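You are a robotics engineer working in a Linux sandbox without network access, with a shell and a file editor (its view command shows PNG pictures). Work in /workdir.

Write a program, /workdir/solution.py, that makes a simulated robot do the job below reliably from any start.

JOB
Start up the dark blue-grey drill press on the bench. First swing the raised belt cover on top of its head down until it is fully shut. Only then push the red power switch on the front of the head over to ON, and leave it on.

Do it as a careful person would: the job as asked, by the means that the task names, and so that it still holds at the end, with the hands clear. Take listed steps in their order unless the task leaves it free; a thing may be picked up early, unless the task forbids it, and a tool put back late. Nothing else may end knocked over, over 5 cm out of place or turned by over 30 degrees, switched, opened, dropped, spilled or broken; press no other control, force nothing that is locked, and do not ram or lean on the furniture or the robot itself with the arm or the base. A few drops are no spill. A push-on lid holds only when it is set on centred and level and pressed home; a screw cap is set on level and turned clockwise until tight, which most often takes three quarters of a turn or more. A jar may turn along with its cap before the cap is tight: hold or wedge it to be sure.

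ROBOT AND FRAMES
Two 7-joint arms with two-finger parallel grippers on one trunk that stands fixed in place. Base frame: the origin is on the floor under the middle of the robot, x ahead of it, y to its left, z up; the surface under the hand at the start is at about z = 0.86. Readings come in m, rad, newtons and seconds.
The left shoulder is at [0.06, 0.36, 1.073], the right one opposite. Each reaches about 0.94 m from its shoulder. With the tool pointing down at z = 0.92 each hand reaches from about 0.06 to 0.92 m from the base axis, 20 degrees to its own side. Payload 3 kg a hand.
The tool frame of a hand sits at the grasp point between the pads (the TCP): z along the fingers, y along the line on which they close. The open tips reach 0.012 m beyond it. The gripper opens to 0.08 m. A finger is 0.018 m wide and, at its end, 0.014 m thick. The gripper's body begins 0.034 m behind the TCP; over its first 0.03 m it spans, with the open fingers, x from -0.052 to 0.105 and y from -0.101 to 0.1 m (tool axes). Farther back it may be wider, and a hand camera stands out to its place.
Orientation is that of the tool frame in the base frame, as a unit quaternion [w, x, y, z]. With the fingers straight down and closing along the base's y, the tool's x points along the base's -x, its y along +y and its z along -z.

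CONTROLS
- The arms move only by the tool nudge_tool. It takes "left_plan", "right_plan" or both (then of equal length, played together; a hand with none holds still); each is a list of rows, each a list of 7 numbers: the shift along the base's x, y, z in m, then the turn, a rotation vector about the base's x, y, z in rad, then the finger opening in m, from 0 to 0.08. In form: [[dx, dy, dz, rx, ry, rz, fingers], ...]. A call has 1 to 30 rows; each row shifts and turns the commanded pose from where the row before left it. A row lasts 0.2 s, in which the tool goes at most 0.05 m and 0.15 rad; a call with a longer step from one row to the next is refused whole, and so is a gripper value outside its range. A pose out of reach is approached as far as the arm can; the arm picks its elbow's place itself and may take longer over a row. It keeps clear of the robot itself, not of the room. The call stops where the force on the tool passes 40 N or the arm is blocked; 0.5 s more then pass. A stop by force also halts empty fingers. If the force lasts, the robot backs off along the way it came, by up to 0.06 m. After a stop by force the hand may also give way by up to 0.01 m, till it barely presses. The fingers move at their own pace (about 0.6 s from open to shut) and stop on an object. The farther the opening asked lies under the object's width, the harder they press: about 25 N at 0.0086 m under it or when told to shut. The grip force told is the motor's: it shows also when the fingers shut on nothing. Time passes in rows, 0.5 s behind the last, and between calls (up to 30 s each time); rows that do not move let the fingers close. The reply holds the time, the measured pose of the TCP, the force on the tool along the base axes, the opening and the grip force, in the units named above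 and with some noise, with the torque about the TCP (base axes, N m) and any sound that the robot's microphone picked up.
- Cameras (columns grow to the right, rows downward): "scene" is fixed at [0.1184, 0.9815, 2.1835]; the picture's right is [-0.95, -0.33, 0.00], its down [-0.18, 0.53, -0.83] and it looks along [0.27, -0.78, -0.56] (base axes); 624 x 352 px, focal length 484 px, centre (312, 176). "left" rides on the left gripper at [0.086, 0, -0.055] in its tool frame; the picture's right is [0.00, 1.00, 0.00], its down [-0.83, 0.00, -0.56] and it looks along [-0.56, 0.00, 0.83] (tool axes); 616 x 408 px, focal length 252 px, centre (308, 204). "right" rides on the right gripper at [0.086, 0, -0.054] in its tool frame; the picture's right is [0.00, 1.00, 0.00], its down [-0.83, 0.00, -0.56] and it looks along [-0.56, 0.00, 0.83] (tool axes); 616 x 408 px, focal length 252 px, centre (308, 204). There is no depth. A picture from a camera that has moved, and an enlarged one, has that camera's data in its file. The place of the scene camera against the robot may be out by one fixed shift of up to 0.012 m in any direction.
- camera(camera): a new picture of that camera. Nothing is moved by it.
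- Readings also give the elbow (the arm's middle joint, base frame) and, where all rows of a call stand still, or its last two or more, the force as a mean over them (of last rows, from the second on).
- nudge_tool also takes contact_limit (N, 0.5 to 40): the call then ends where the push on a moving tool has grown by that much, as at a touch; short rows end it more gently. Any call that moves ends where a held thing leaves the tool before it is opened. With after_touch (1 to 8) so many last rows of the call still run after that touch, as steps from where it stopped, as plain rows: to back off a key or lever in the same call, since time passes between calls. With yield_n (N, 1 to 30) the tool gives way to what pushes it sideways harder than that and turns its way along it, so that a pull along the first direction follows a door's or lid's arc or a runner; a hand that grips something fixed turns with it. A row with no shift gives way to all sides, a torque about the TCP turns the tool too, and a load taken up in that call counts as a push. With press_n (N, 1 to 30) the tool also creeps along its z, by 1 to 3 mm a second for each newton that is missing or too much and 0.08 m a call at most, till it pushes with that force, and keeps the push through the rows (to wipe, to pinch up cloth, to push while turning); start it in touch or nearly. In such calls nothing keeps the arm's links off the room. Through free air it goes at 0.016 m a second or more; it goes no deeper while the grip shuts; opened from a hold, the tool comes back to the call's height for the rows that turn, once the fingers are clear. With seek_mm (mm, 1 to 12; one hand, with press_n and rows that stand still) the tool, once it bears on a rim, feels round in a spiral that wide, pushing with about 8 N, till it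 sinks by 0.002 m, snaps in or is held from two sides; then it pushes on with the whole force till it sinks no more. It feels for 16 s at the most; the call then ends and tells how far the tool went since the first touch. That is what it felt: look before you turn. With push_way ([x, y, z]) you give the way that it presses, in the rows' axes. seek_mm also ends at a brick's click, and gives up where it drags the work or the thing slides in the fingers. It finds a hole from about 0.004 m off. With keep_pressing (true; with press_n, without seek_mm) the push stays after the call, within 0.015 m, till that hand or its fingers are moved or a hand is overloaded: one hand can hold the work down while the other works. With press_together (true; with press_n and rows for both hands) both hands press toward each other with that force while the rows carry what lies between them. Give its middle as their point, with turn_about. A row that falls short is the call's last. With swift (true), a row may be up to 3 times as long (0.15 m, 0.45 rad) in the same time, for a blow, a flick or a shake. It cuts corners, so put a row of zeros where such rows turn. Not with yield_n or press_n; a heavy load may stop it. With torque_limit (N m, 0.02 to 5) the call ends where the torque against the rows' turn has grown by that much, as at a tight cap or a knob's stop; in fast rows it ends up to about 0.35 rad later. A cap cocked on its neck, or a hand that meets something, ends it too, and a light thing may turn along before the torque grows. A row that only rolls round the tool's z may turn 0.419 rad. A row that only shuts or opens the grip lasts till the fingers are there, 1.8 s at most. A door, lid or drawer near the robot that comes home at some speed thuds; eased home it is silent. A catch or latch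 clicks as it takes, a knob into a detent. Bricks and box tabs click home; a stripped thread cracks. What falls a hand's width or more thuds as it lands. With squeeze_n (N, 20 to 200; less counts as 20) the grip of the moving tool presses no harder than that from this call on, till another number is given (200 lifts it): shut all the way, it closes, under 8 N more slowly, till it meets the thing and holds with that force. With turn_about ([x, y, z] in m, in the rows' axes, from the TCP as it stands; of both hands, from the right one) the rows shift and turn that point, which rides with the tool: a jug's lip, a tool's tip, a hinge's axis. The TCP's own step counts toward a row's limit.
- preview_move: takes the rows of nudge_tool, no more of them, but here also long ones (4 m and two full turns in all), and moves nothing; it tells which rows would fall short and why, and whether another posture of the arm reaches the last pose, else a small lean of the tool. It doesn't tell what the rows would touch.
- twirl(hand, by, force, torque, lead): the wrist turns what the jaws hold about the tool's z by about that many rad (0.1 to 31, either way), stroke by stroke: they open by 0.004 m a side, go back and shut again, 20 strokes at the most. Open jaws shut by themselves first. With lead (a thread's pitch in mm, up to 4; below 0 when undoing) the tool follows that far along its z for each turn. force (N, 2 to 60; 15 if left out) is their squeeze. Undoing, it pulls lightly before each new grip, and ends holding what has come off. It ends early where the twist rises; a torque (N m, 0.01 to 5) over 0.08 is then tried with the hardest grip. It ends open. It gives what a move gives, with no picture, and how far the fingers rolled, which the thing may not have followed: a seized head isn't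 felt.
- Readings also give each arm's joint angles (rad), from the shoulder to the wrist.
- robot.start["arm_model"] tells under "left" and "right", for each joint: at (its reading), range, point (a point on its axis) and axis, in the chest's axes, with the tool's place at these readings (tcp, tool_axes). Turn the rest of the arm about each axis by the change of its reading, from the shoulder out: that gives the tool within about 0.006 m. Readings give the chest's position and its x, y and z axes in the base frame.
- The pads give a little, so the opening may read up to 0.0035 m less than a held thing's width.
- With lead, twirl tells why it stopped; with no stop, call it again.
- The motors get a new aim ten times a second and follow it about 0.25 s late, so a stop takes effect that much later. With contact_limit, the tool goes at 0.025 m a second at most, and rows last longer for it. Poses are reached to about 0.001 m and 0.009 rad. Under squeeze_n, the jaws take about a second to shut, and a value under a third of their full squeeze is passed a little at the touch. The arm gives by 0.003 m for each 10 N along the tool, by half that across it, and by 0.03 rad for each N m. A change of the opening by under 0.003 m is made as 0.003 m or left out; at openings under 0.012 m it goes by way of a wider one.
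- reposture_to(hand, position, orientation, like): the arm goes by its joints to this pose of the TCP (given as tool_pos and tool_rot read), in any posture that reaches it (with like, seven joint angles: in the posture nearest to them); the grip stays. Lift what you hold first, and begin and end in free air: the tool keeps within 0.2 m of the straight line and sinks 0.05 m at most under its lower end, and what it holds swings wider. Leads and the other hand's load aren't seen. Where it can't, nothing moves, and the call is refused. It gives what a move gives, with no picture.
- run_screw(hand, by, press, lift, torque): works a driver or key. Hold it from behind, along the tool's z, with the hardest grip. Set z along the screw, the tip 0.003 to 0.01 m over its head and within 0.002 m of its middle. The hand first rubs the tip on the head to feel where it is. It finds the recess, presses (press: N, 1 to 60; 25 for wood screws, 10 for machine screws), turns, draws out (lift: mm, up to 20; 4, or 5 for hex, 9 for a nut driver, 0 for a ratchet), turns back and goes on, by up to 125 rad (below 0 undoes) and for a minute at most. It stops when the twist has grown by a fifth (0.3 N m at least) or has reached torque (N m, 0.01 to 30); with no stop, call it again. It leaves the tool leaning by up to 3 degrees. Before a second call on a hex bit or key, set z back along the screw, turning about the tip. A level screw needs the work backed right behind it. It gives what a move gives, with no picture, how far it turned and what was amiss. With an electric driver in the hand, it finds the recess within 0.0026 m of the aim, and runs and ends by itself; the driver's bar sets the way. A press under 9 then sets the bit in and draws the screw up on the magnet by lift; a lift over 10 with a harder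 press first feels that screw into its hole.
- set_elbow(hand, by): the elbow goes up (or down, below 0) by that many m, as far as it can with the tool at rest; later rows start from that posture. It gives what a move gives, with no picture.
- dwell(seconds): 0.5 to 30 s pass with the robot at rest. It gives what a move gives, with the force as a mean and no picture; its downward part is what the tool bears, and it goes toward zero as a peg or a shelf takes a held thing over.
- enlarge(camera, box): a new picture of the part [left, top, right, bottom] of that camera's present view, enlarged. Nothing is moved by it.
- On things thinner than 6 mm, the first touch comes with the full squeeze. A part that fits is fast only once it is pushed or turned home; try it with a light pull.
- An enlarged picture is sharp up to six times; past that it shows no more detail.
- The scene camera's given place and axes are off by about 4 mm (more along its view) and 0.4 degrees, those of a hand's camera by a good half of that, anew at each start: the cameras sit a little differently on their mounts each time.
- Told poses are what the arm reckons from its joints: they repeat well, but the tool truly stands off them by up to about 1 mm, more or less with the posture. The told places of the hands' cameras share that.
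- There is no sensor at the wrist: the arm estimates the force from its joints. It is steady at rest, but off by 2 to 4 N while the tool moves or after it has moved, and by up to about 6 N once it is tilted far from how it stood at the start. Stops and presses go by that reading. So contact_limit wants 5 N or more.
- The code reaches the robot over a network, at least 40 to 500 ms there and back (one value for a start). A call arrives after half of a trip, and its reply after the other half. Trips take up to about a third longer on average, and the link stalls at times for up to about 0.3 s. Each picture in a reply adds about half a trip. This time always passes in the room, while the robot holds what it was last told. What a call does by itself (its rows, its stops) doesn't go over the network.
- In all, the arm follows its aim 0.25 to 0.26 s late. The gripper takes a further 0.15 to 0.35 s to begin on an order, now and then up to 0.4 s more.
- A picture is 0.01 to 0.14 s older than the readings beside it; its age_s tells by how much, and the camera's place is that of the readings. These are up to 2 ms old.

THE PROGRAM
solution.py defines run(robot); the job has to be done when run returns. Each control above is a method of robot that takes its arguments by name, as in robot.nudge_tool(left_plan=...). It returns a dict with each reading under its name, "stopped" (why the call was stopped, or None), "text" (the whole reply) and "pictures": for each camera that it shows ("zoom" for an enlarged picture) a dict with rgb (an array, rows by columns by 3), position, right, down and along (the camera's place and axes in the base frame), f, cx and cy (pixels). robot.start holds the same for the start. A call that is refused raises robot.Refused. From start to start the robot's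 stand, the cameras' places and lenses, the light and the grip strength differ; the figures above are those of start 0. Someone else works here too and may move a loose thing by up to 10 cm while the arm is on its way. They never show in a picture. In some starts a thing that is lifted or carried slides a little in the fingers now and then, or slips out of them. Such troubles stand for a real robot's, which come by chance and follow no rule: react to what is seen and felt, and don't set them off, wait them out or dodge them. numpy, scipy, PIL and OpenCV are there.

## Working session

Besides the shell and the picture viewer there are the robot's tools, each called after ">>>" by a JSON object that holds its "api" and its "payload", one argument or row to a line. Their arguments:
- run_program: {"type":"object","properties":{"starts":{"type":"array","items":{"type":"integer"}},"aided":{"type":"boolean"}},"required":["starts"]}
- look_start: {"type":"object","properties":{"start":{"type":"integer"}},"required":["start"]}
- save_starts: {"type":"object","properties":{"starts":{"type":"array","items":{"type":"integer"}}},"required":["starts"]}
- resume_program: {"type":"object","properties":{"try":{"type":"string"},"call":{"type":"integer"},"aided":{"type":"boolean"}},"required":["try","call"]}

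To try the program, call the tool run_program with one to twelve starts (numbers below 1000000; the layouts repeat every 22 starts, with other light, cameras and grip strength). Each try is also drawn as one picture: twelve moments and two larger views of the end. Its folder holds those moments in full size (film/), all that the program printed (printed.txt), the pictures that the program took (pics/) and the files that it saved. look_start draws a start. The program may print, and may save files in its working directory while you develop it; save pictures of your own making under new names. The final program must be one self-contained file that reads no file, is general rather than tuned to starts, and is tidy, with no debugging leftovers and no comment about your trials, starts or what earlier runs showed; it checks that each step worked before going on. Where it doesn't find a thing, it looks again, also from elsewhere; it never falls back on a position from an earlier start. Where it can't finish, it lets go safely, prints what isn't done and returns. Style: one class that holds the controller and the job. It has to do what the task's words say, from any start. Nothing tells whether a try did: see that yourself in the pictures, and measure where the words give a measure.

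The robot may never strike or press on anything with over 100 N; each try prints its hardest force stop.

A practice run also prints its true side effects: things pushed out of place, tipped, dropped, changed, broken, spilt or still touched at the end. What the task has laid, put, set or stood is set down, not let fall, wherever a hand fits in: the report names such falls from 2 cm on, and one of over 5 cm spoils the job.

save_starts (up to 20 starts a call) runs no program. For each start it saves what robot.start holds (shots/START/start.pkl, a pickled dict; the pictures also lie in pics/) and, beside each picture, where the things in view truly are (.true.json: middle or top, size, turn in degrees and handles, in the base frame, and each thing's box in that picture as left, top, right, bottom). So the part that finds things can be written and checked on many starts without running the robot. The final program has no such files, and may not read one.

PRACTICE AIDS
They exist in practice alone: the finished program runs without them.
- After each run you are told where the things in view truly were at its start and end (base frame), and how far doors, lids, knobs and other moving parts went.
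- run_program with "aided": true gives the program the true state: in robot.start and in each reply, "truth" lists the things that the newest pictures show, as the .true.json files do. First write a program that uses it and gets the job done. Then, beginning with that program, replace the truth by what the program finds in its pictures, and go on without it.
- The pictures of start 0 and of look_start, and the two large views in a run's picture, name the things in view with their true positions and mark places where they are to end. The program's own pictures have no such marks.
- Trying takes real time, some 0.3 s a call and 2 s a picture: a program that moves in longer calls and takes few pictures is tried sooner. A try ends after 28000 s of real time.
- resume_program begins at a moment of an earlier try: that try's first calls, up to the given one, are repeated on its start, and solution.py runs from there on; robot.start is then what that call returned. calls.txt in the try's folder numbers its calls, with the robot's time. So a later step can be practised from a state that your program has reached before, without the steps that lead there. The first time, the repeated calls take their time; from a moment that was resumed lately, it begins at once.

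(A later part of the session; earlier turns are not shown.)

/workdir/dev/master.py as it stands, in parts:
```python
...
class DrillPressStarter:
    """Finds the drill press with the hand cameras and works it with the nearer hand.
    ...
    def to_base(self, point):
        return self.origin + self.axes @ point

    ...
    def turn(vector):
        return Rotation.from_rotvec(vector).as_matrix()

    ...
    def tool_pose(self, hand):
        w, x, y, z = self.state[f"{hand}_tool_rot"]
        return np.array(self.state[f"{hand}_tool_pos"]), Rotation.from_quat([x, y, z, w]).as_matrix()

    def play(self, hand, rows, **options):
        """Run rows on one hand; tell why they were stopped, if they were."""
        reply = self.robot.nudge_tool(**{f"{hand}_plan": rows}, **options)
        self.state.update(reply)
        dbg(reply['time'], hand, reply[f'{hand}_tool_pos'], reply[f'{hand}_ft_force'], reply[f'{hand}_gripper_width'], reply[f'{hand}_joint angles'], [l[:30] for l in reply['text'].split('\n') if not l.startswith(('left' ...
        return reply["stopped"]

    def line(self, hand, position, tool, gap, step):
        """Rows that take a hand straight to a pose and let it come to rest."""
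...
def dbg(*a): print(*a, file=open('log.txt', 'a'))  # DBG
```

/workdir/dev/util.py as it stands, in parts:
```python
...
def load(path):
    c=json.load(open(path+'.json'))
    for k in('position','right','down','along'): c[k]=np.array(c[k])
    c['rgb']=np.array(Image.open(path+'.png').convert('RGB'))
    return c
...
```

```bash
cd /workdir; cat runs/011_start6/log.txt | cut -c1-260; echo; sed -n 1,200p runs/010_start6/log.txt | tail -32 | cut -c1-260
```

```text
105.2 right [0.5578, -0.1462, 1.3104] [0.6, 0.8, 0.7] 0.0 [-0.272, -0.559, 0.508, 2.335, -1.218, 0.103, 1.513] []
    [-0.0] [0.3, -0.17, -0.18] [-0.032, -0.293, 1.379]
106.7 right [0.5577, -0.1462, 1.3113] [1.0, 1.6, 0.4] 0.0 [-0.269, -0.559, 0.504, 2.335, -1.213, 0.106, 1.506] []
    [-0.0] [0.24, -0.28, -0.38] [-0.032, -0.293, 1.379]
108.3 right [0.5568, -0.1465, 1.3125] [0.9, 1.7, 0.6] 0.0 [-0.262, -0.56, 0.499, 2.337, -1.206, 0.108, 1.499] []
    [-0.0] [0.24, -0.23, -0.51] [-0.0329, -0.2939, 1.3791]
109.8 right [0.5566, -0.1464, 1.3132] [0.9, 1.4, 0.1] 0.0 [-0.257, -0.56, 0.496, 2.337, -1.203, 0.11, 1.494] []
    [0.3] [0.25, -0.29, -0.41] [-0.033, -0.2949, 1.379]
111.3 right [0.5562, -0.1464, 1.3139] [-0.2, 1.5, -1.0] 0.0 [-0.253, -0.562, 0.494, 2.337, -1.199, 0.112, 1.489] []
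    [1.6] [0.23, -0.3, -0.44] [-0.033, -0.2949, 1.379]
112.9 right [0.5558, -0.1464, 1.3148] [-0.2, 1.6, -0.3] 0.0 [-0.25, -0.562, 0.49, 2.337, -1.194, 0.113, 1.484] []
    [3.5] [0.24, -0.27, -0.41] [-0.0342, -0.2961, 1.3789]
114.4 right [0.5555, -0.1464, 1.3163] [-1.8, 1.0, -1.1] 0.0 [-0.244, -0.562, 0.487, 2.335, -1.189, 0.117, 1.477] []
    [6.8] [-0.01, -0.22, -0.28] [-0.0339, -0.297, 1.3789]
115.8 right [0.5553, -0.1464, 1.3172] [-0.3, 1.6, 0.0] 0.0 [-0.239, -0.562, 0.483, 2.335, -1.183, 0.119, 1.471] []
    [8.9] [0.09, -0.22, -0.36] [-0.0341, -0.2983, 1.379]
117.4 right [0.5557, -0.1461, 1.3181] [-1.3, 1.3, -0.9] 0.0 [-0.237, -0.56, 0.482, 2.334, -1.182, 0.12, 1.468] []
    [10.9] [0.11, -0.21, -0.4] [-0.034, -0.298, 1.3799]
118.9 right [0.5555, -0.1463, 1.3189] [-0.2, 1.3, 0.6] 0.0 [-0.232, -0.56, 0.478, 2.334, -1.176, 0.124, 1.461] []
    [12.9] [0.2, -0.21, -0.4] [-0.0341, -0.299, 1.38]
120.5 right [0.5551, -0.1461, 1.32] [0.1, 1.7, -0.4] 0.0 [-0.227, -0.56, 0.475, 2.334, -1.171, 0.126, 1.454] []
    [15.1] [0.12, -0.34, -0.49] [-0.0352, -0.2987, 1.38]
122.1 right [0.5549, -0.1462, 1.3209] [0.0, 1.7, 0.1] 0.0 [-0.223, -0.56, 0.471, 2.334, -1.168, 0.129, 1.449] []
    [16.9] [0.08, -0.13, -0.53] [-0.0349, -0.2999, 1.3799]
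123.6 right [0.5547, -0.1461, 1.3218] [0.2, 1.9, 0.5] 0.0 [-0.218, -0.56, 0.468, 2.332, -1.162, 0.131, 1.443] []
    [18.6] [0.06, -0.24, -0.4] [-0.0349, -0.3009, 1.3799]
125.1 right [0.5543, -0.1463, 1.323] [0.2, 1.7, 0.2] 0.0 [-0.213, -0.56, 0.464, 2.332, -1.157, 0.134, 1.436] []
    [21.1] [0.14, -0.31, -0.35] [-0.035, -0.302, 1.38]
126.7 right [0.5543, -0.1462, 1.324] [0.1, 1.9, 0.4] 0.0 [-0.209, -0.56, 0.461, 2.332, -1.154, 0.136, 1.431] []
    [22.9] [0.13, -0.32, -0.39] [-0.0359, -0.3021, 1.3799]
128.2 right [0.554, -0.1462, 1.325] [0.5, 2.0, 0.2] 0.0 [-0.206, -0.56, 0.459, 2.33, -1.148, 0.138, 1.426] []
    [24.6] [0.17, -0.21, -0.45] [-0.036, -0.3031, 1.3801]
129.7 right [0.5542, -0.1462, 1.3264] [1.1, 2.2, 1.6] 0.0 [-0.199, -0.56, 0.454, 2.328, -1.143, 0.141, 1.419] ['heard: click']
    [50.0] [0.17, -0.19, -0.33] [-0.0359, -0.3039, 1.38]
131.2 right [0.5541, -0.1462, 1.3274] [1.6, 1.9, 1.5] 0.0 [-0.195, -0.56, 0.452, 2.328, -1.138, 0.143, 1.414] []
    [50.0] [0.11, -0.07, -0.42] [-0.0359, -0.3039, 1.38]
132.8 right [0.5541, -0.1462, 1.3286] [2.1, 2.0, 1.2] 0.0 [-0.192, -0.559, 0.449, 2.327, -1.134, 0.145, 1.408] []
    [50.0] [0.16, -0.13, -0.44] [-0.036, -0.3051, 1.3799]
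134.4 right [0.5542, -0.1462, 1.3295] [2.3, 1.8, 1.0] 0.0 [-0.188, -0.559, 0.447, 2.325, -1.131, 0.148, 1.403] []
    [50.0] [0.11, -0.13, -0.38] [-0.0359, -0.3061, 1.38]

80.3 right [0.5415, -0.1763, 1.4595] [5.4, -1.8, 18.7] 0.0102 [-0.602, -0.78, 0.768, 2.304, 0.262, -0.113, 1.784] []
82.2 right [0.5415, -0.1763, 1.4595] [0.8, 0.8, 3.4] 0.0499 [-0.604, -0.78, 0.77, 2.304, 0.264, -0.113, 1.785] []
84.0 right [0.4615, -0.173, 1.4532] [1.2, 1.7, 3.3] 0.0499 [-0.422, -1.005, 0.66, 2.47, 0.302, -0.009, 1.759] []
88.2 right [0.3942, -0.2527, 1.5315] [2.3, 1.0, 1.5] 0.08 [0.7, -0.85, -0.194, 1.934, -0.154, 1.136, -0.012] []
90.9 right [0.3805, -0.1614, 1.5314] [1.9, 1.3, 2.4] 0.08 [0.421, -0.719, 0.171, 1.852, -0.319, 1.199, 0.52] []
93.5 right [0.397, -0.066, 1.5316] [0.5, 1.5, 0.9] 0.08 [0.077, -0.377, 0.691, 1.419, -0.578, 1.6, 1.04] []
FIT [ 0.5868 -0.1473  1.3378] [-0.57  0.21] 1.26 [-0.0155  0.0003 -0.0065]
truth [('belt cover', -0.0), ('drill press switch', -0.0)]
97.3 right [0.4772, -0.1469, 1.3005] [0.8, 1.8, 1.6] 0.0 [-0.045, -0.792, 0.393, 2.56, -1.077, 0.185, 1.403] []
98.5 right [0.4771, -0.147, 1.3008] [1.0, 2.5, 1.9] 0.0 [-0.044, -0.792, 0.393, 2.559, -1.075, 0.187, 1.403] []
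103.1 right [0.5594, -0.1467, 1.3006] [1.2, 1.4, 1.5] 0.0 [-0.321, -0.562, 0.543, 2.339, -1.269, 0.08, 1.578] []
106.4 right [0.5543, -0.1462, 1.3192] [0.3, 2.7, 0.5] 0.0 [-0.229, -0.564, 0.475, 2.337, -1.173, 0.124, 1.457] ['stopped in row 12 (right hand)']
107.9 right [0.5587, -0.1474, 1.3007] [0.6, 1.2, 2.0] 0.0 [-0.323, -0.567, 0.543, 2.342, -1.264, 0.077, 1.574] ['heard: click']
109.0 right [0.5588, -0.1474, 1.3006] [0.7, 1.3, 1.8] 0.0 [-0.323, -0.565, 0.543, 2.342, -1.264, 0.077, 1.573] []
110.8 right [0.4786, -0.1471, 1.3006] [1.0, 2.5, 2.7] 0.0 [-0.049, -0.787, 0.391, 2.557, -1.082, 0.175, 1.403] []
113.6 right [0.3969, -0.2558, 1.5313] [2.2, 0.8, 0.9] 0.08 [0.934, -0.888, -0.281, 1.92, -0.337, 1.178, 0.099] []
116.2 right [0.3815, -0.1655, 1.5304] [1.6, -0.2, 2.3] 0.08 [0.668, -0.707, 0.054, 1.85, -0.482, 1.244, 0.613] []
118.9 right [0.3963, -0.0704, 1.5316] [0.8, 1.8, 1.6] 0.08 [0.403, -0.323, 0.489, 1.433, -0.709, 1.642, 1.094] []
FIT [ 0.5866 -0.147   1.3379] [-0.43  0.21] 1.26 [-0.0158 -0.0003 -0.0063]
truth [('belt cover', -0.0), ('drill press switch', -0.0)]
122.7 right [0.4776, -0.146, 1.3006] [1.4, 1.5, 2.0] 0.0 [0.291, -0.714, 0.159, 2.52, -1.368, 0.379, 1.571] []
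123.8 right [0.4776, -0.1461, 1.3007] [1.6, 1.5, 2.4] 0.0 [0.291, -0.716, 0.159, 2.52, -1.368, 0.379, 1.571] []
128.3 right [0.5577, -0.146, 1.3] [0.4, 2.0, 2.0] 0.0 [0.202, -0.466, 0.159, 2.316, -1.524, 0.325, 1.688] []
133.1 right [0.5525, -0.1463, 1.3367] [0.9, 1.2, 2.5] 0.0 [0.244, -0.494, 0.124, 2.288, -1.36, 0.337, 1.508] ['heard: click']
134.9 right [0.5574, -0.1463, 1.2996] [1.2, 1.4, 2.4] 0.0 [0.227, -0.464, 0.134, 2.318, -1.534, 0.323, 1.691] []
136.1 right [0.5574, -0.1462, 1.2997] [1.2, 1.6, 2.4] 0.0 [0.227, -0.464, 0.134, 2.318, -1.532, 0.323, 1.691] []
137.9 right [0.4772, -0.1462, 1.3005] [1.0, 1.2, 2.2] 0.0 [0.3, -0.714, 0.154, 2.52, -1.363, 0.386, 1.571] []
140.7 right [0.3973, -0.2563, 1.5307] [1.6, 0.2, 1.2] 0.08 [1.066, -0.923, -0.318, 1.916, -0.45, 1.208, 0.169] []
143.4 right [0.3811, -0.1652, 1.5314] [1.1, 1.9, 1.1] 0.08 [0.813, -0.702, -0.009, 1.836, -0.574, 1.29, 0.668] []
145.9 right [0.3964, -0.0704, 1.531] [0.3, 2.0, 1.5] 0.08 [0.583, -0.298, 0.375, 1.429, -0.773, 1.679, 1.124] []
FIT [ 0.5861 -0.1468  1.3382] [-1.    0.07] 1.25 [-0.0185  0.0003  0.0092]
truth [('belt cover', -0.0), ('drill press switch', 49.9)]
```

```bash
cd /workdir; cat > dev/jac.py <<'EOF'
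import pickle,numpy as np,re,sys,ast,glob
from scipy.spatial.transform import Rotation as R
s=pickle.load(open('/workdir/shots/0/start.pkl','rb'))
M=s['arm_model']
def fk(q,hand='right'):
    m=M[hand]; J=m['joints']
    Rm=np.eye(3); t=np.zeros(3); ax=[];pt=[]
    for j,qi in zip(J,q):
        a=Rm@np.array(j['axis']); p=Rm@np.array(j['point'])+t
        ax.append(a);pt.append(p)
        Rj=R.from_rotvec(a*(qi-j['at'])).as_matrix()
        Rm=Rj@Rm; t=Rj@(t-p)+p
    tcp=Rm@np.array(m['tcp'])+t
    Jm=np.array([[*np.cross(a,tcp-p),*a] for a,p in zip(ax,pt)]).T
    return tcp,Rm@np.array(m['tool_axes']).T,Jm
def gain(q,hand='right'):
    Jm=fk(q,hand)[2]
    P=np.linalg.pinv(Jm.T)[:3]
    return np.linalg.svd(P)[1][0], np.linalg.svd(Jm)[1][-1]
if __name__=='__main__':
    print(M['right'])
    for f in sys.argv[1:]:
        print(f)
        for l in open(f):
            m=re.findall(r'\[[^\[\]]*\]',l)
            try:
                p=ast.literal_eval(m[0]); 
                q=[ast.literal_eval(x) for x in m if x.count(',')==6][0]
            except Exception as e: continue
            if p[0]>0.5: print('  ',l.split()[0],p,q,np.round(gain(q),3),m[-1][:40])
EOF
python3 dev/jac.py runs/010_start6/log.txt runs/009_start3/log.txt runs/009_start4/log.txt runs/009_start8/log.txt runs/007_start0/log.txt 2>&1 | cut -c1-900
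```

```text
{'at': [0.07645, -0.47159, -0.05393, 1.93906, -0.02478, 1.6729, 0.02548], 'range': [[-2.86234, 2.86234], [-1.72788, 1.72788], [-2.86234, 2.86234], [0.10472, 3.03687], [-2.86234, 2.86234], [-0.57596, 3.12414], [-3.64774, 2.07694]], 'point': [[0.06, -0.36, 0.0], [0.06, -0.36, 0.0], [-0.0832, -0.371, 0.2815], [-0.0097, -0.3698, 0.3189], [0.3638, -0.3622, 0.4404], [0.3638, -0.3622, 0.4404], [0.4518, -0.3599, 0.3334]], 'axis': [[0.0, 0.0, 1.0], [-0.0764, 0.9971, 0.0], [-0.453, -0.0347, 0.8908], [-0.0284, 0.9993, 0.0245], [0.9944, 0.0258, 0.1026], [-0.0259, 0.9997, -0.0001], [0.0006, -0.0001, -1.0]], 'slides': [False, False, False, False, False, False, False], 'tcp': [0.4519, -0.3599, 0.2334], 'tool_axes': [[-1.0, -0.0005, -0.0006], [-0.0005, 1.0, -0.0001], [0.0006, -0.0001, -1.0]]}
runs/010_start6/log.txt
Traceback (most recent call last):
  File "/workdir/dev/jac.py", line 30, in <module>
    if p[0]>0.5: print('  ',l.split()[0],p,q,np.round(gain(q),3),m[-1][:40])
                                                      ~~~~^^^
  File "/workdir/dev/jac.py", line 17, in gain
    Jm=fk(q,hand)[2]
       ~~^^^^^^^^
  File "/workdir/dev/jac.py", line 6, in fk
    m=M[hand]; J=m['joints']
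                 ~^^^^^^^^^^
KeyError: 'joints'
```

```bash
cd /workdir; python3 - <<'EOF'
import re
s=open('dev/jac.py').read()
s=s.replace("m=M[hand]; J=m['joints']","m=M[hand]; J=[dict(axis=a,point=p,at=t) for a,p,t in zip(m['axis'],m['point'],m['at'])]").replace("    print(M['right'])\n","")
open('dev/jac.py','w').write(s)
EOF
python3 dev/jac.py runs/010_start6/log.txt runs/009_start3/log.txt runs/009_start4/log.txt runs/009_start8/log.txt runs/007_start0/log.txt 2>&1 | cut -c1-200
```

```text
runs/010_start6/log.txt
   36.8 [0.5139, -0.1078, 1.5496] [-0.552, -0.754, 0.712, 2.014, -0.169, 0.192, 1.148] [5.749 0.171] []
   39.3 [0.5138, -0.1077, 1.5496] [-0.552, -0.754, 0.712, 2.014, -0.169, 0.192, 1.148] [5.749 0.171] []
   40.9 [0.5138, -0.1077, 1.5496] [-0.552, -0.754, 0.712, 2.014, -0.169, 0.192, 1.148] [5.749 0.171] []
   60.4 [0.543, -0.1081, 1.5496] [-0.459, -0.592, 0.656, 1.922, -0.628, 0.22, 1.492] [6.269 0.155] []
   62.6 [0.5429, -0.108, 1.5499] [-0.431, -0.579, 0.642, 1.916, -0.648, 0.237, 1.501] [6.27  0.155] []
   64.1 [0.5428, -0.108, 1.5499] [-0.431, -0.579, 0.642, 1.916, -0.648, 0.237, 1.499] [6.27  0.155] []
   69.4 [0.5416, -0.1742, 1.4716] [-0.597, -0.773, 0.75, 2.274, 0.222, -0.082, 1.744] [5.713 0.168] []
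   71.0 [0.5416, -0.1745, 1.4716] [-0.597, -0.773, 0.75, 2.272, 0.222, -0.08, 1.742] [5.712 0.168] []
   73.5 [0.5413, -0.1759, 1.4655] [-0.595, -0.777, 0.756, 2.286, 0.248, -0.087, 1.772] [5.704 0.168] []
   75.2 [0.5415, -0.176, 1.4639] [-0.6, -0.778, 0.763, 2.292, 0.257, -0.094, 1.78] [5.713 0.168] []
   76.9 [0.5416, -0.1762, 1.4619] [-0.599, -0.778, 0.764, 2.297, 0.26, -0.101, 1.784] [5.719 0.168] []
   78.6 [0.5415, -0.1762, 1.4596] [-0.599, -0.78, 0.766, 2.304, 0.262, -0.108, 1.784] [5.717 0.168] ['heard: thud']
   80.3 [0.5415, -0.1763, 1.4595] [-0.602, -0.78, 0.768, 2.304, 0.262, -0.113, 1.784] [5.725 0.167] []
   82.2 [0.5415, -0.1763, 1.4595] [-0.604, -0.78, 0.77, 2.304, 0.264, -0.113, 1.785] [5.727 0.167] []
   103.1 [0.5594, -0.1467, 1.3006] [-0.321, -0.562, 0.543, 2.339, -1.269, 0.08, 1.578] [11.59   0.077] []
   106.4 [0.5543, -0.1462, 1.3192] [-0.229, -0.564, 0.475, 2.337, -1.173, 0.124, 1.457] [9.743 0.091] ['stopped in row 12 (right hand)']
   107.9 [0.5587, -0.1474, 1.3007] [-0.323, -0.567, 0.543, 2.342, -1.264, 0.077, 1.574] [11.611  0.077] ['heard: click']
   109.0 [0.5588, -0.1474, 1.3006] [-0.323, -0.565, 0.543, 2.342, -1.264, 0.077, 1.573] [11.628  0.076] []
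   128.3 [0.5577, -0.146, 1.3] [0.202, -0.466, 0.159, 2.316, -1.524, 0.325, 1.688] [7.132 0.123] []
   133.1 [0.5525, -0.1463, 1.3367] [0.244, -0.494, 0.124, 2.288, -1.36, 0.337, 1.508] [6.642 0.131] ['heard: click']
   134.9 [0.5574, -0.1463, 1.2996] [0.227, -0.464, 0.134, 2.318, -1.534, 0.323, 1.691] [7.16  0.122] []
   136.1 [0.5574, -0.1462, 1.2997] [0.227, -0.464, 0.134, 2.318, -1.532, 0.323, 1.691] [7.159 0.122] []
runs/009_start3/log.txt
   29.4 [0.5406, -0.1038, 1.5495] [-0.576, -0.661, 0.745, 1.967, -0.185, 0.136, 1.11] [6.307 0.156] []
   32.3 [0.5404, -0.1039, 1.5495] [-0.588, -0.67, 0.75, 1.965, -0.182, 0.143, 1.121] [6.271 0.157] []
   33.8 [0.5403, -0.1033, 1.5495] [-0.588, -0.67, 0.752, 1.965, -0.187, 0.141, 1.115] [6.275 0.157] []
   39.3 [0.5422, -0.1727, 1.4697] [-0.534, -0.73, 0.728, 2.278, 0.286, -0.106, 1.648] [5.943 0.16 ] []
   40.9 [0.5422, -0.1728, 1.4695] [-0.534, -0.731, 0.728, 2.276, 0.29, -0.106, 1.653] [5.94 0.16] []
   45.5 [0.5421, -0.1741, 1.4598] [-0.531, -0.731, 0.742, 2.3, 0.342, -0.133, 1.705] [5.994 0.158] ['stopped in row 19 (right hand)']
   47.2 [0.5421, -0.1741, 1.4599] [-0.529, -0.731, 0.742, 2.299, 0.351, -0.127, 1.714] [5.988 0.158] []
   67.7 [0.5526, -0.1434, 1.2983] [-0.22, -0.546, 0.468, 2.342, -1.365, 0.105, 1.637] [11.644  0.076] []
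   71.4 [0.5514, -0.1429, 1.3219] [-0.134, -0.545, 0.405, 2.328, -1.237, 0.147, 1.485] [9.646 0.092] ['stopped in row 14 (right hand)']
   73.1 [0.5535, -0.1439, 1.2987] [-0.211, -0.541, 0.456, 2.344, -1.342, 0.096, 1.604] [11.808  0.075] ['heard: click']
   74.2 [0.5535, -0.1438, 1.2987] [-0.209, -0.541, 0.456, 2.344, -1.342, 0.098, 1.602] [11.745  0.075] []
   92.7 [0.5526, -0.1443, 1.2984] [0.293, -0.471, 0.079, 2.328, -1.564, 0.323, 1.691] [7.191 0.122] []
   97.4 [0.5526, -0.1425, 1.3344] [0.326, -0.483, 0.059, 2.285, -1.405, 0.342, 1.518] [6.608 0.132] ['heard: click']
   99.4 [0.5527, -0.143, 1.2995] [0.286, -0.471, 0.093, 2.327, -1.55, 0.333, 1.688] [7.053 0.124] []
   100.5 [0.5526, -0.1431, 1.2996] [0.286, -0.471, 0.091, 2.327, -1.55, 0.333, 1.688] [7.052 0.124] []
runs/009_start4/log.txt
   20.6 [0.5131, -0.0565, 1.5509] [-0.536, -0.691, 0.775, 1.906, -0.422, 0.274, 1.395] [6.228 0.159] []
   21.4 [0.513, -0.0562, 1.5509] [-0.534, -0.691, 0.775, 1.906, -0.421, 0.274, 1.393] [6.228 0.159] []
   25.6 [0.5924, -0.0582, 1.551] [-0.815, -0.532, 0.991, 1.724, -0.482, 0.232, 1.433] [8.378 0.119] []
   28.8 [0.5923, -0.0581, 1.5512] [-0.808, -0.525, 0.991, 1.721, -0.476, 0.243, 1.428] [8.458 0.117] []
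   29.9 [0.5923, -0.0581, 1.5512] [-0.808, -0.525, 0.99, 1.721, -0.482, 0.241, 1.422] [8.452 0.118] []
   34.9 [0.592, -0.1242, 1.4713] [-0.845, -0.717, 0.993, 2.082, 0.298, -0.051, 1.754] [6.428 0.152] []
   36.5 [0.592, -0.1242, 1.4713] [-0.845, -0.717, 0.993, 2.082, 0.298, -0.051, 1.756] [6.428 0.152] []
   41.1 [0.5919, -0.1263, 1.46] [-0.866, -0.744, 1.037, 2.094, 0.492, -0.061, 1.71] [6.335 0.154] ['stopped in row 20 (right hand)']
   42.5 [0.5919, -0.1263, 1.46] [-0.867, -0.744, 1.04, 2.094, 0.501, -0.07, 1.723] [6.347 0.153] []
   43.9 [0.5119, -0.1254, 1.4604] [-0.637, -0.925, 0.873, 2.271, 0.555, 0.009, 1.702] [5.221 0.183] []
   54.4 [0.525, -0.0942, 1.3] [-0.188, -0.604, 0.579, 2.358, -1.192, 0.222, 1.573] [8.298 0.109] []
   55.2 [0.5248, -0.0941, 1.2998] [-0.19, -0.606, 0.579, 2.358, -1.192, 0.218, 1.574] [8.34  0.108] []
   59.4 [0.6046, -0.0961, 1.3017] [-0.365, -0.361, 0.696, 2.138, -1.347, 0.23, 1.655] [8.681 0.102] []
   63.4 [0.6048, -0.0959, 1.3324] [-0.3, -0.36, 0.641, 2.107, -1.204, 0.264, 1.487] [7.96  0.113] ['heard: click']
   65.0 [0.605, -0.0954, 1.3005] [-0.377, -0.36, 0.709, 2.135, -1.382, 0.227, 1.686] [8.728 0.102] []
   65.8 [0.6051, -0.0954, 1.3004] [-0.377, -0.36, 0.709, 2.135, -1.382, 0.227, 1.684] [8.728 0.102] []
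   67.2 [0.525, -0.0957, 1.301] [-0.187, -0.604, 0.572, 2.36, -1.187, 0.215, 1.566] [8.374 0.108] []
runs/009_start8/log.txt
   27.4 [0.5416, -0.0545, 1.5488] [-0.738, -0.724, 0.901, 1.859, -0.178, 0.243, 1.253] [6.516 0.152] []
   30.2 [0.5416, -0.0548, 1.5486] [-0.737, -0.724, 0.899, 1.861, -0.182, 0.243, 1.246] [6.506 0.152] []
   31.5 [0.5413, -0.0539, 1.5485] [-0.738, -0.724, 0.902, 1.859, -0.178, 0.244, 1.253] [6.517 0.152] []
   36.6 [0.5394, -0.1185, 1.4705] [-0.721, -0.864, 0.904, 2.192, 0.377, 0.003, 1.733] [5.496 0.177] []
   38.8 [0.5407, -0.1186, 1.4703] [-0.723, -0.862, 0.904, 2.187, 0.379, 0.012, 1.737] [5.504 0.177] []
   43.4 [0.5406, -0.1204, 1.4603] [-0.728, -0.873, 0.93, 2.206, 0.492, -0.012, 1.744] [5.495 0.176] ['stopped in row 20 (right hand)']
   44.7 [0.5395, -0.1204, 1.4601] [-0.726, -0.876, 0.93, 2.206, 0.504, -0.009, 1.759] [5.485 0.176] []
   62.4 [0.5538, -0.0934, 1.299] [-0.48, -0.628, 0.775, 2.328, -0.946, 0.066, 1.396] [8.559 0.107] []
   66.4 [0.5552, -0.0934, 1.3312] [-0.372, -0.581, 0.695, 2.276, -0.885, 0.152, 1.292] [7.736 0.119] ['heard: click']
   68.1 [0.5552, -0.0928, 1.298] [-0.487, -0.627, 0.784, 2.325, -0.949, 0.07, 1.41] [8.537 0.108] []
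   69.0 [0.555, -0.0925, 1.2983] [-0.506, -0.639, 0.794, 2.327, -0.956, 0.056, 1.426] [8.579 0.107] []
runs/007_start0/log.txt
Traceback (most recent call last):
  File "/workdir/dev/jac.py", line 23, in <module>
    for l in open(f):
             ~~~~^^^
FileNotFoundError: [Errno 2] No such file or directory: 'runs/007_start0/log.txt'
```

```bash
cd /workdir; cp dev/master.py solution.py; cat >> solution.py <<'EOF'

def run(robot):
    s=DrillPressStarter(robot); s.hand='right'
    up=[[-0.005/17,0,0.002,0,0,0,0]]*16+[[0]*7]
    r=robot.nudge_tool(right_plan=up,contact_limit=15); s.state.update(r); dbg(r['text'])
    r=robot.camera(camera='right'); dbg([(t['now']) for t in r.get('truth',[]) if t['name'] in('drill press switch',)])
    p=np.array(s.state['right_tool_pos']); tool=s.tool_pose('right')[1]
    s.play('right',s.line('right',np.array([0.5594,-0.1467,1.3006]),tool,0,0.01))
    r=robot.camera(camera='right'); dbg([(t['now']) for t in r.get('truth',[]) if t['name'] in('drill press switch',)])
    # the same stroke in free air, 3 cm farther out
    s.play('right',s.line('right',np.array([0.5294,-0.1467,1.3006]),tool,0,0.01))
    for lim in (8,6,5,4):
        r=robot.nudge_tool(right_plan=up,contact_limit=lim); s.state.update(r); dbg(lim, r['stopped'], r['right_tool_pos'])
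        s.play('right',s.line('right',np.array([0.5294,-0.1467,1.3006]),tool,0,0.01))
EOF
```

```text
(no output)
```

>>> {"api": "resume_program", "payload": {
  "try": "runs/010_start6",
  "call": 52,
  "aided": true
}}

```text
start 6: the program ran to its end; ended at 137 s after 13 calls; force stops 0; side effects: none; picture: runs/012_start6/film.png
truly, at the start (base frame, m): belt cover middle [0.755, -0.083, 1.53], turned to 60.0 degrees (shut 0.0, open 100.0); drill press switch middle [0.57, -0.145, 1.331], turned to -0.0 degrees (shut 0.0, open 50.0); drill press feed lever middle [0.67, -0.231, 1.33], turned to -0.0 degrees (shut 0.0, open 160.0); drill press quill middle [0.635, -0.145, 1.303], slid to -0.0 (shut 0.0, open 0.07); drill press chuck middle [0.635, -0.145, 1.212], turned to 0.0 degrees (shut 0.0, open 360.0); cup lid middle [0.471, -0.502, 1.032], turned -62.0 degrees; drill vise screw middle [0.503, -0.145, 1.07], turned to -0.0 degrees (shut 0.0, open 2520.0); drill vise jaw middle [0.58, -0.145, 1.069], slid to -0.0 (shut 0.0, open 0.028); drill press table middle [0.64, -0.145, 1.041], slid to 0.06 (shut 0.0, open 0.08); paper coffee cup middle [0.579, -0.306, 0.941], turned -62.0 degrees; paper coffee cup middle [0.471, -0.502, 0.941], turned -62.0 degrees; table crank middle [0.77, -0.217, 1.068], turned to -0.0 degrees (shut -2160.0, open 720.0); tape measure middle [0.539, 0.482, 0.895], turned -50.0 degrees
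truly, at the end (base frame, m): belt cover middle [0.755, -0.146, 1.47], turned to -0.0 degrees (shut 0.0, open 100.0); drill press switch middle [0.57, -0.145, 1.345], turned to 49.9 degrees (shut 0.0, open 50.0); drill press quill middle [0.635, -0.145, 1.302], slid to 0.0 (shut 0.0, open 0.07); drill press chuck middle [0.635, -0.145, 1.212], turned to 204670.5 degrees (shut 0.0, open 360.0); drill press feed lever middle [0.67, -0.231, 1.33], turned to -0.0 degrees (shut 0.0, open 160.0); drill vise screw middle [0.503, -0.145, 1.07], turned to -0.0 degrees (shut 0.0, open 2520.0); drill vise jaw middle [0.58, -0.145, 1.069], slid to -0.0 (shut 0.0, open 0.028); drill press table middle [0.64, -0.145, 1.041], slid to 0.06 (shut 0.0, open 0.08); table crank middle [0.77, -0.217, 1.068], turned to -0.0 degrees (shut -2160.0, open 720.0); paper coffee cup middle [0.579, -0.306, 0.941], turned -62.0 degrees; cup lid middle [0.471, -0.502, 1.032], turned -62.0 degrees
truly, parts that move: belt cover turns from 0 (shut) to 100 (open) degrees: 60 at the start, -0 to 60 on the way, -0 at the end; drill press switch turns from 0 (shut) to 50 (open) degrees: -0 at the start, -0 to 49.9 on the way, 49.9 at the end; drill press feed lever turns from 0 (shut) to 160 (open) degrees: -0 at the start, -0 to -0 on the way, -0 at the end; drill press quill slides from 0 (shut) to 70 (open) mm: -0 at the start, -0 to -0 on the way, 0 at the end; drill press chuck turns from 0 (shut) to 360 (open) degrees: 0 at the start, 0 to 204670 on the way, 204670 at the end; drill vise screw turns from 0 (shut) to 2520 (open) degrees: -0 at the start, -0 to -0 on the way, -0 at the end; drill vise jaw slides from 0 (shut) to 28 (open) mm: -0 at the start, -0 to -0 on the way, -0 at the end;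 drill press table slides from 0 (shut) to 80 (open) mm: 60 at the start, 60 to 60 on the way, 60 at the end
```

```bash
cd /workdir; cat runs/012_start6/log.txt | cut -c1-400
```

```text
time: 107.4
left_tool_pos: [0.3599, 0.3605, 1.336]
left_tool_rot: [-0.001, 0.0, 1.0, 0.002]
left_ft_force: [-0.3, 1.7, -1.2]
left_torque: [-0.21, 0.08, 0.01]
left_gripper_width: 0.08
left_gripper_force: 0.0
left_joint angles: [-0.023, -0.696, 0.012, 2.018, 0.005, 1.822, -0.012]
left_elbow: [-0.0789, 0.356, 1.3679]
right_tool_pos: [0.5547, -0.1466, 1.3319]
right_tool_rot: [0.609, 0.003, 0.793, -0.003]
right_ft_force: [2.0, 2.0, 1.6]
right_torque: [0.08, -0.24, -0.4]
right_gripper_width: 0.0
right_gripper_force: 0.0
right_joint angles: [-0.182, -0.555, 0.44, 2.321, -1.122, 0.152, 1.391]
right_elbow: [-0.0349, -0.3071, 1.3811]
right joints allow a turn about the tool's z of: [2.443, -5.061]
chest position: [0.0, -0.0001, 1.0731]
chest axes: [[1.0, 0.0, 0.0], [0.0, 1.0, 0.0], [0.0, 0.0, 1.0]]
heard: click
[49.9]
109.9 right [0.5589, -0.1466, 1.3009] [1.4, 1.0, 2.7] 0.0 [-0.323, -0.565, 0.545, 2.34, -1.26, 0.079, 1.571] []
[49.9]
112.1 right [0.5295, -0.1468, 1.3007] [0.6, 1.6, 3.3] 0.0 [-0.225, -0.646, 0.482, 2.426, -1.192, 0.099, 1.508] []
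8 None [0.5251, -0.1463, 1.3328]
118.3 right [0.5292, -0.1466, 1.3003] [0.9, 1.5, 2.6] 0.0 [-0.232, -0.651, 0.487, 2.428, -1.183, 0.096, 1.503] []
6 None [0.5243, -0.1472, 1.3323]
124.6 right [0.5297, -0.1464, 1.3007] [0.8, 1.1, 2.6] 0.0 [-0.215, -0.642, 0.473, 2.423, -1.206, 0.103, 1.525] []
5 None [0.5249, -0.1463, 1.3329]
130.9 right [0.5292, -0.1474, 1.3001] [1.9, 1.3, 2.3] 0.0 [-0.227, -0.648, 0.482, 2.426, -1.206, 0.098, 1.522] []
4 None [0.5245, -0.1466, 1.3322]
137.1 right [0.5296, -0.1473, 1.3004] [1.5, 0.8, 2.4] 0.0 [-0.23, -0.648, 0.483, 2.426, -1.197, 0.096, 1.513] []
```

```bash
cd /workdir; cp dev/master.py solution.py; cat >> solution.py <<'EOF'

def run(robot):
    dbg(robot.start['text']); dbg(robot.start['stopped'])
    r=robot.camera(camera='right'); dbg([(t['now']) for t in r.get('truth',[]) if t['name'] in('drill press switch',)])
    robot.enlarge(camera='right',box=[208,60,408,260])
    robot.enlarge(camera='scene',box=[300,20,480,150])
EOF
```

```text
(no output)
```

>>> {"api": "resume_program", "payload": {
  "try": "runs/010_start6",
  "call": 53,
  "aided": true
}}

```text
start 6: the program ran to its end; ended at 108 s after 3 calls; force stops 0; side effects: drill press switch is still touched; picture: runs/013_start6/film.png
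truly, at the start (base frame, m): belt cover middle [0.755, -0.083, 1.53], turned to 60.0 degrees (shut 0.0, open 100.0); drill press switch middle [0.57, -0.145, 1.331], turned to -0.0 degrees (shut 0.0, open 50.0); drill press feed lever middle [0.67, -0.231, 1.33], turned to -0.0 degrees (shut 0.0, open 160.0); drill press quill middle [0.635, -0.145, 1.303], slid to -0.0 (shut 0.0, open 0.07); drill press chuck middle [0.635, -0.145, 1.212], turned to 0.0 degrees (shut 0.0, open 360.0); cup lid middle [0.471, -0.502, 1.032], turned -62.0 degrees; drill vise screw middle [0.503, -0.145, 1.07], turned to -0.0 degrees (shut 0.0, open 2520.0); drill vise jaw middle [0.58, -0.145, 1.069], slid to -0.0 (shut 0.0, open 0.028); drill press table middle [0.64, -0.145, 1.041], slid to 0.06 (shut 0.0, open 0.08); paper coffee cup middle [0.579, -0.306, 0.941], turned -62.0 degrees; paper coffee cup middle [0.471, -0.502, 0.941], turned -62.0 degrees; table crank middle [0.77, -0.217, 1.068], turned to -0.0 degrees (shut -2160.0, open 720.0); tape measure middle [0.539, 0.482, 0.895], turned -50.0 degrees
truly, at the end (base frame, m): belt cover middle [0.755, -0.146, 1.47], turned to -0.0 degrees (shut 0.0, open 100.0); drill press switch middle [0.568, -0.145, 1.334], turned to 12.6 degrees (shut 0.0, open 50.0); drill press quill middle [0.635, -0.145, 1.303], slid to -0.0 (shut 0.0, open 0.07); drill press chuck middle [0.635, -0.145, 1.212], turned to 0.0 degrees (shut 0.0, open 360.0); drill press feed lever middle [0.67, -0.231, 1.33], turned to -0.0 degrees (shut 0.0, open 160.0); drill vise jaw middle [0.58, -0.145, 1.069], slid to -0.0 (shut 0.0, open 0.028); drill vise screw middle [0.503, -0.145, 1.07], turned to -0.0 degrees (shut 0.0, open 2520.0); drill press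 table middle [0.64, -0.145, 1.041], slid to 0.06 (shut 0.0, open 0.08); table crank middle [0.77, -0.217, 1.068], turned to -0.0 degrees (shut -2160.0, open 720.0); paper coffee cup middle [0.579, -0.306, 0.941], turned -62.0 degrees; drill press plug middle [0.957, -0.35, 1.33], turned -90.0 degrees
truly, parts that move: belt cover turns from 0 (shut) to 100 (open) degrees: 60 at the start, -0 to 60 on the way, -0 at the end; drill press switch turns from 0 (shut) to 50 (open) degrees: -0 at the start, -0 to 12.6 on the way, 12.6 at the end; drill press feed lever turns from 0 (shut) to 160 (open) degrees: -0 at the start, -0 to -0 on the way, -0 at the end; drill press quill slides from 0 (shut) to 70 (open) mm: -0 at the start, -0 to -0 on the way, -0 at the end; drill press chuck turns from 0 (shut) to 360 (open) degrees: 0 at the start, 0 to 0 on the way, 0 at the end; drill vise screw turns from 0 (shut) to 2520 (open) degrees: -0 at the start, -0 to -0 on the way, -0 at the end; drill vise jaw slides from 0 (shut) to 28 (open) mm: -0 at the start, -0 to -0 on the way, -0 at the end; drill press table slides from 0 (shut) to 80 (open) mm: 60 at the start, 60 to 60 on the way, 60 at the end
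```

```bash
cd /workdir; cat runs/013_start6/log.txt | cut -c1-400; ls runs/013_start6/pics | tail
```

```text
time: 106.4
left_tool_pos: [0.3599, 0.3606, 1.336]
left_tool_rot: [-0.001, 0.0, 1.0, 0.002]
left_ft_force: [-1.2, 1.1, -1.3]
left_torque: [-0.24, -0.1, 0.08]
left_gripper_width: 0.08
left_gripper_force: 0.0
left_joint angles: [-0.023, -0.696, 0.012, 2.018, 0.005, 1.822, -0.012]
left_elbow: [-0.0789, 0.356, 1.3679]
right_tool_pos: [0.5544, -0.1464, 1.3192]
right_tool_rot: [0.609, 0.003, 0.793, -0.003]
right_ft_force: [0.3, 2.7, 0.5]
right_torque: [0.0, -0.18, -0.25]
right_gripper_width: 0.0
right_gripper_force: 0.2
right_joint angles: [-0.229, -0.564, 0.475, 2.337, -1.173, 0.124, 1.457]
right_elbow: [-0.0359, -0.299, 1.3789]
right joints allow a turn about the tool's z of: [2.443, -5.236]
chest position: [0.0, -0.0001, 1.0731]
chest axes: [[1.0, 0.0, 0.0], [0.0, 1.0, 0.0], [0.0, 0.0, 1.0]]
stopped in row 12 (right hand): the force on the tool changed by as much as was asked; the commanded pose now lies on the row's line, as far along as the tool got
stopped in row 12 (right hand): the force on the tool changed by as much as was asked; the commanded pose now lies on the row's line, as far along as the tool got
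[12.6]
073_right.json
073_right.png
074_zoom.json
074_zoom.png
075_zoom.json
075_zoom.png
```

View /workdir/runs/013_start6/pics/074_zoom.png

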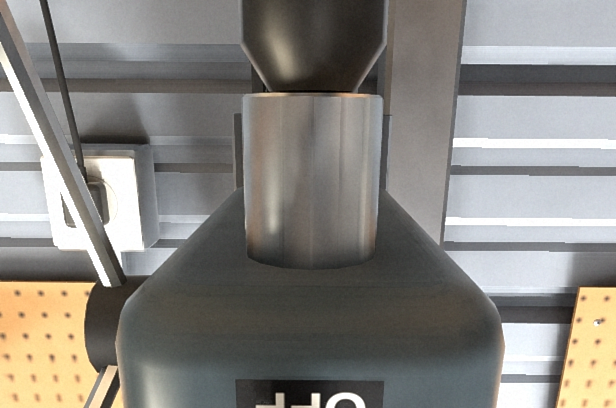

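View /workdir/runs/013_start6/pics/073_right.png

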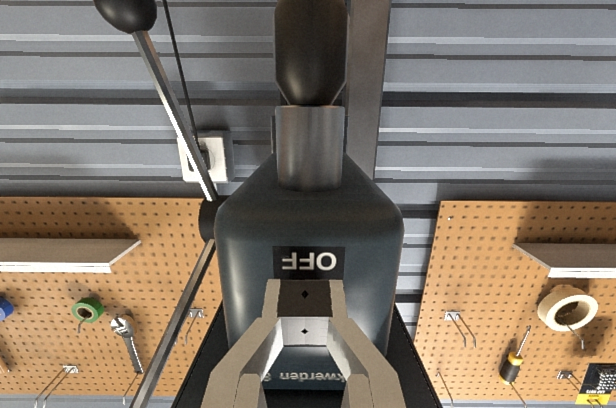

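```bash
cd /workdir; cp dev/master.py solution.py; cat >> solution.py <<'EOF'

def run(robot):
    s=DrillPressStarter(robot); s.hand='right'
    s.origin=np.array([0.585,-0.145,1.338]); s.axes=np.eye(3)
    def sw():
        r=robot.camera(camera='right'); return [(t['now']) for t in r.get('truth',[]) if t['name'] in('drill press switch',)]
    def go(p,tool,step=0.01,**k):
        r=robot.nudge_tool(right_plan=s.line('right',s.to_base(p)-tool@s.TIP_EDGE,tool,0,step),**k); s.state.update(r); return r
    for tilt in (15,8,0,-0.0):
      for dx in (-0.002,0.0,0.002,0.004):
        tool=s.turn(np.radians(tilt)*Y)@s.LEVEL_TOOL
        go([-0.05,0,-0.032],tool)
        go([-0.015+dx,0,-0.032],tool,0.005)
        a=sw()
        r=go([-0.020+dx,0,0.0],tool,0.002,contact_limit=6)
        b=sw()
        dbg(tilt,dx,a,b,r['right_tool_pos'],r['right_joint angles'],r['right_ft_force'],(r['stopped'] or '')[:20],'click' in r['text'])
        go([-0.015+dx,0,-0.032],tool)
        go([-0.05,0,-0.032],tool)
        if b and b[0]>25:
            go([-0.05,0,0.05],tool)
            go([-0.017,0,0.05],tool)
            go([-0.017,0,0.017],tool,0.002,contact_limit=25)
            go([-0.017,0,0.04],tool)
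            go([-0.05,0,0.04],tool)
      if tilt==0: break
EOF
```

```text
(no output)
```

>>> {"api": "resume_program", "payload": {
  "try": "runs/010_start6",
  "call": 52,
  "aided": true
}}

```text
start 6: the program ran to its end; ended at 295 s after 99 calls; force stops 0; side effects: none; picture: runs/014_start6/film.png
truly, at the start (base frame, m): belt cover middle [0.755, -0.083, 1.53], turned to 60.0 degrees (shut 0.0, open 100.0); drill press switch middle [0.57, -0.145, 1.331], turned to -0.0 degrees (shut 0.0, open 50.0); drill press feed lever middle [0.67, -0.231, 1.33], turned to -0.0 degrees (shut 0.0, open 160.0); drill press quill middle [0.635, -0.145, 1.303], slid to -0.0 (shut 0.0, open 0.07); drill press chuck middle [0.635, -0.145, 1.212], turned to 0.0 degrees (shut 0.0, open 360.0); cup lid middle [0.471, -0.502, 1.032], turned -62.0 degrees; drill vise screw middle [0.503, -0.145, 1.07], turned to -0.0 degrees (shut 0.0, open 2520.0); drill vise jaw middle [0.58, -0.145, 1.069], slid to -0.0 (shut 0.0, open 0.028); drill press table middle [0.64, -0.145, 1.041], slid to 0.06 (shut 0.0, open 0.08); paper coffee cup middle [0.579, -0.306, 0.941], turned -62.0 degrees; paper coffee cup middle [0.471, -0.502, 0.941], turned -62.0 degrees; table crank middle [0.77, -0.217, 1.068], turned to -0.0 degrees (shut -2160.0, open 720.0); tape measure middle [0.539, 0.482, 0.895], turned -50.0 degrees
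truly, at the end (base frame, m): belt cover middle [0.755, -0.146, 1.47], turned to -0.0 degrees (shut 0.0, open 100.0); drill press switch middle [0.57, -0.145, 1.331], turned to 0.0 degrees (shut 0.0, open 50.0); drill press quill middle [0.635, -0.145, 1.302], slid to 0.0 (shut 0.0, open 0.07); drill press feed lever middle [0.67, -0.231, 1.33], turned to -0.0 degrees (shut 0.0, open 160.0); drill press chuck middle [0.635, -0.145, 1.212], turned to 297308.9 degrees (shut 0.0, open 360.0); drill vise screw middle [0.503, -0.145, 1.07], turned to -0.0 degrees (shut 0.0, open 2520.0); drill vise jaw middle [0.58, -0.145, 1.069], slid to -0.0 (shut 0.0, open 0.028); drill press table middle [0.64, -0.145, 1.041], slid to 0.06 (shut 0.0, open 0.08); table crank middle [0.77, -0.217, 1.068], turned to -0.0 degrees (shut -2160.0, open 720.0)
truly, parts that move: belt cover turns from 0 (shut) to 100 (open) degrees: 60 at the start, -0 to 60 on the way, -0 at the end; drill press switch turns from 0 (shut) to 50 (open) degrees: -0 at the start, -0 to 50 on the way, 0 at the end; drill press feed lever turns from 0 (shut) to 160 (open) degrees: -0 at the start, -0 to -0 on the way, -0 at the end; drill press quill slides from 0 (shut) to 70 (open) mm: -0 at the start, -0 to -0 on the way, 0 at the end; drill press chuck turns from 0 (shut) to 360 (open) degrees: 0 at the start, 0 to 297309 on the way, 297309 at the end; drill vise screw turns from 0 (shut) to 2520 (open) degrees: -0 at the start, -0 to -0 on the way, -0 at the end; drill vise jaw slides from 0 (shut) to 28 (open) mm: -0 at the start, -0 to -0 on the way, -0 at the end; drill press table slides from 0 (shut) to 80 (open) mm: 60 at the start, 60 to 60 on the way, 60 at the end
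```

```bash
cd /workdir; cat runs/014_start6/log.txt | cut -c1-400
```

```text
15 -0.002 [-0.0] [18.2] [0.5512, -0.1449, 1.3223] [-0.211, -0.571, 0.466, 2.34, -1.147, 0.133, 1.431] [1.5, 0.8, 1.3] stopped in row 14 (r False
15 0.0 [0.3] [50.0] [0.5507, -0.146, 1.333] [-0.178, -0.569, 0.436, 2.334, -1.101, 0.14, 1.372] [1.3, 1.8, 2.1]  True
15 0.002 [0.0] [13.4] [0.554, -0.1451, 1.3196] [-0.239, -0.565, 0.48, 2.34, -1.154, 0.103, 1.445] [0.5, 1.1, 0.7] stopped in row 13 (r False
15 0.004 [-0.0] [20.7] [0.5562, -0.1452, 1.3226] [-0.246, -0.562, 0.485, 2.332, -1.141, 0.103, 1.424] [1.4, 0.9, 0.8] stopped in row 13 (r False
8 -0.002 [-0.0] [6.3] [0.5516, -0.1442, 1.3164] [-0.749, -0.831, 0.791, 2.382, -1.07, -0.232, 1.59] [0.4, 2.5, 0.1] stopped in row 11 (r False
8 0.0 [0.1] [7.0] [0.5536, -0.1446, 1.3164] [-0.771, -0.845, 0.806, 2.393, -1.011, -0.248, 1.555] [0.3, 1.4, 0.5] stopped in row 12 (r False
8 0.002 [0.0] [9.8] [0.5556, -0.1444, 1.3176] [-0.763, -0.831, 0.81, 2.393, -0.972, -0.239, 1.51] [1.6, 0.8, 0.9] stopped in row 12 (r False
8 0.004 [0.2] [7.7] [0.5582, -0.145, 1.3162] [-0.756, -0.815, 0.813, 2.396, -0.934, -0.229, 1.463] [0.8, 1.2, 0.5] stopped in row 12 (r False
0 -0.002 [0.2] [2.5] [0.5527, -0.1449, 1.3139] [-0.979, -1.072, 0.935, 2.482, -0.667, -0.466, 1.442] [1.6, 2.4, 1.8] stopped in row 11 (r False
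0 0.0 [0.6] [50.0] [0.5546, -0.145, 1.3286] [-0.956, -1.035, 0.915, 2.452, -0.679, -0.424, 1.412] [0.3, 0.7, 1.6]  True
0 0.002 [0.0] [0.6] [0.557, -0.1451, 1.313] [-0.997, -1.066, 0.946, 2.473, -0.663, -0.473, 1.44] [1.0, 1.6, 2.5] stopped in row 10 (r False
0 0.004 [0.6] [50.0] [0.5572, -0.1454, 1.3298] [-0.96, -1.018, 0.915, 2.445, -0.681, -0.435, 1.407] [2.2, 1.9, 2.6]  True
```

```bash
cd /workdir; python3 - <<'EOF'
s=open('solution.py').read()
s=s.replace("""    for tilt in (15,8,0,-0.0):
      for dx in (-0.002,0.0,0.002,0.004):""","""    for tilt,step,lim in ((15,0.002,12),(15,0.001,12),(15,0.002,20),(15,0.002,28),(8,0.002,12),(8,0.001,12)):
      for dx in (-0.002,-0.001,0.0,0.001,0.002,0.004):""").replace("tool,0.002,contact_limit=6)","tool,step,contact_limit=lim)").replace("      if tilt==0: break\n","").replace("dbg(tilt,dx,","dbg(tilt,step,lim,dx,").replace("r['right_joint angles'],r['right_ft_force']","r['right_joint angles'][5],r['right_ft_force']")
open('solution.py','w').write(s)
EOF
tail -28 solution.py
```

```text
            total = total + np.log1p(np.linalg.norm(slope, axis=-1) / 0.04).mean(axis=1)
        return total / len(views)
def dbg(*a): print(*a, file=open('log.txt', 'a'))  # DBG

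def run(robot):
    s=DrillPressStarter(robot); s.hand='right'
    s.origin=np.array([0.585,-0.145,1.338]); s.axes=np.eye(3)
    def sw():
        r=robot.camera(camera='right'); return [(t['now']) for t in r.get('truth',[]) if t['name'] in('drill press switch',)]
    def go(p,tool,step=0.01,**k):
        r=robot.nudge_tool(right_plan=s.line('right',s.to_base(p)-tool@s.TIP_EDGE,tool,0,step),**k); s.state.update(r); return r
    for tilt,step,lim in ((15,0.002,12),(15,0.001,12),(15,0.002,20),(15,0.002,28),(8,0.002,12),(8,0.001,12)):
      for dx in (-0.002,-0.001,0.0,0.001,0.002,0.004):
        tool=s.turn(np.radians(tilt)*Y)@s.LEVEL_TOOL
        go([-0.05,0,-0.032],tool)
        go([-0.015+dx,0,-0.032],tool,0.005)
        a=sw()
        r=go([-0.020+dx,0,0.0],tool,step,contact_limit=lim)
        b=sw()
        dbg(tilt,step,lim,dx,a,b,r['right_tool_pos'],r['right_joint angles'][5],r['right_ft_force'],(r['stopped'] or '')[:20],'click' in r['text'])
        go([-0.015+dx,0,-0.032],tool)
        go([-0.05,0,-0.032],tool)
        if b and b[0]>25:
            go([-0.05,0,0.05],tool)
            go([-0.017,0,0.05],tool)
            go([-0.017,0,0.017],tool,0.002,contact_limit=25)
            go([-0.017,0,0.04],tool)
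            go([-0.05,0,0.04],tool)
```

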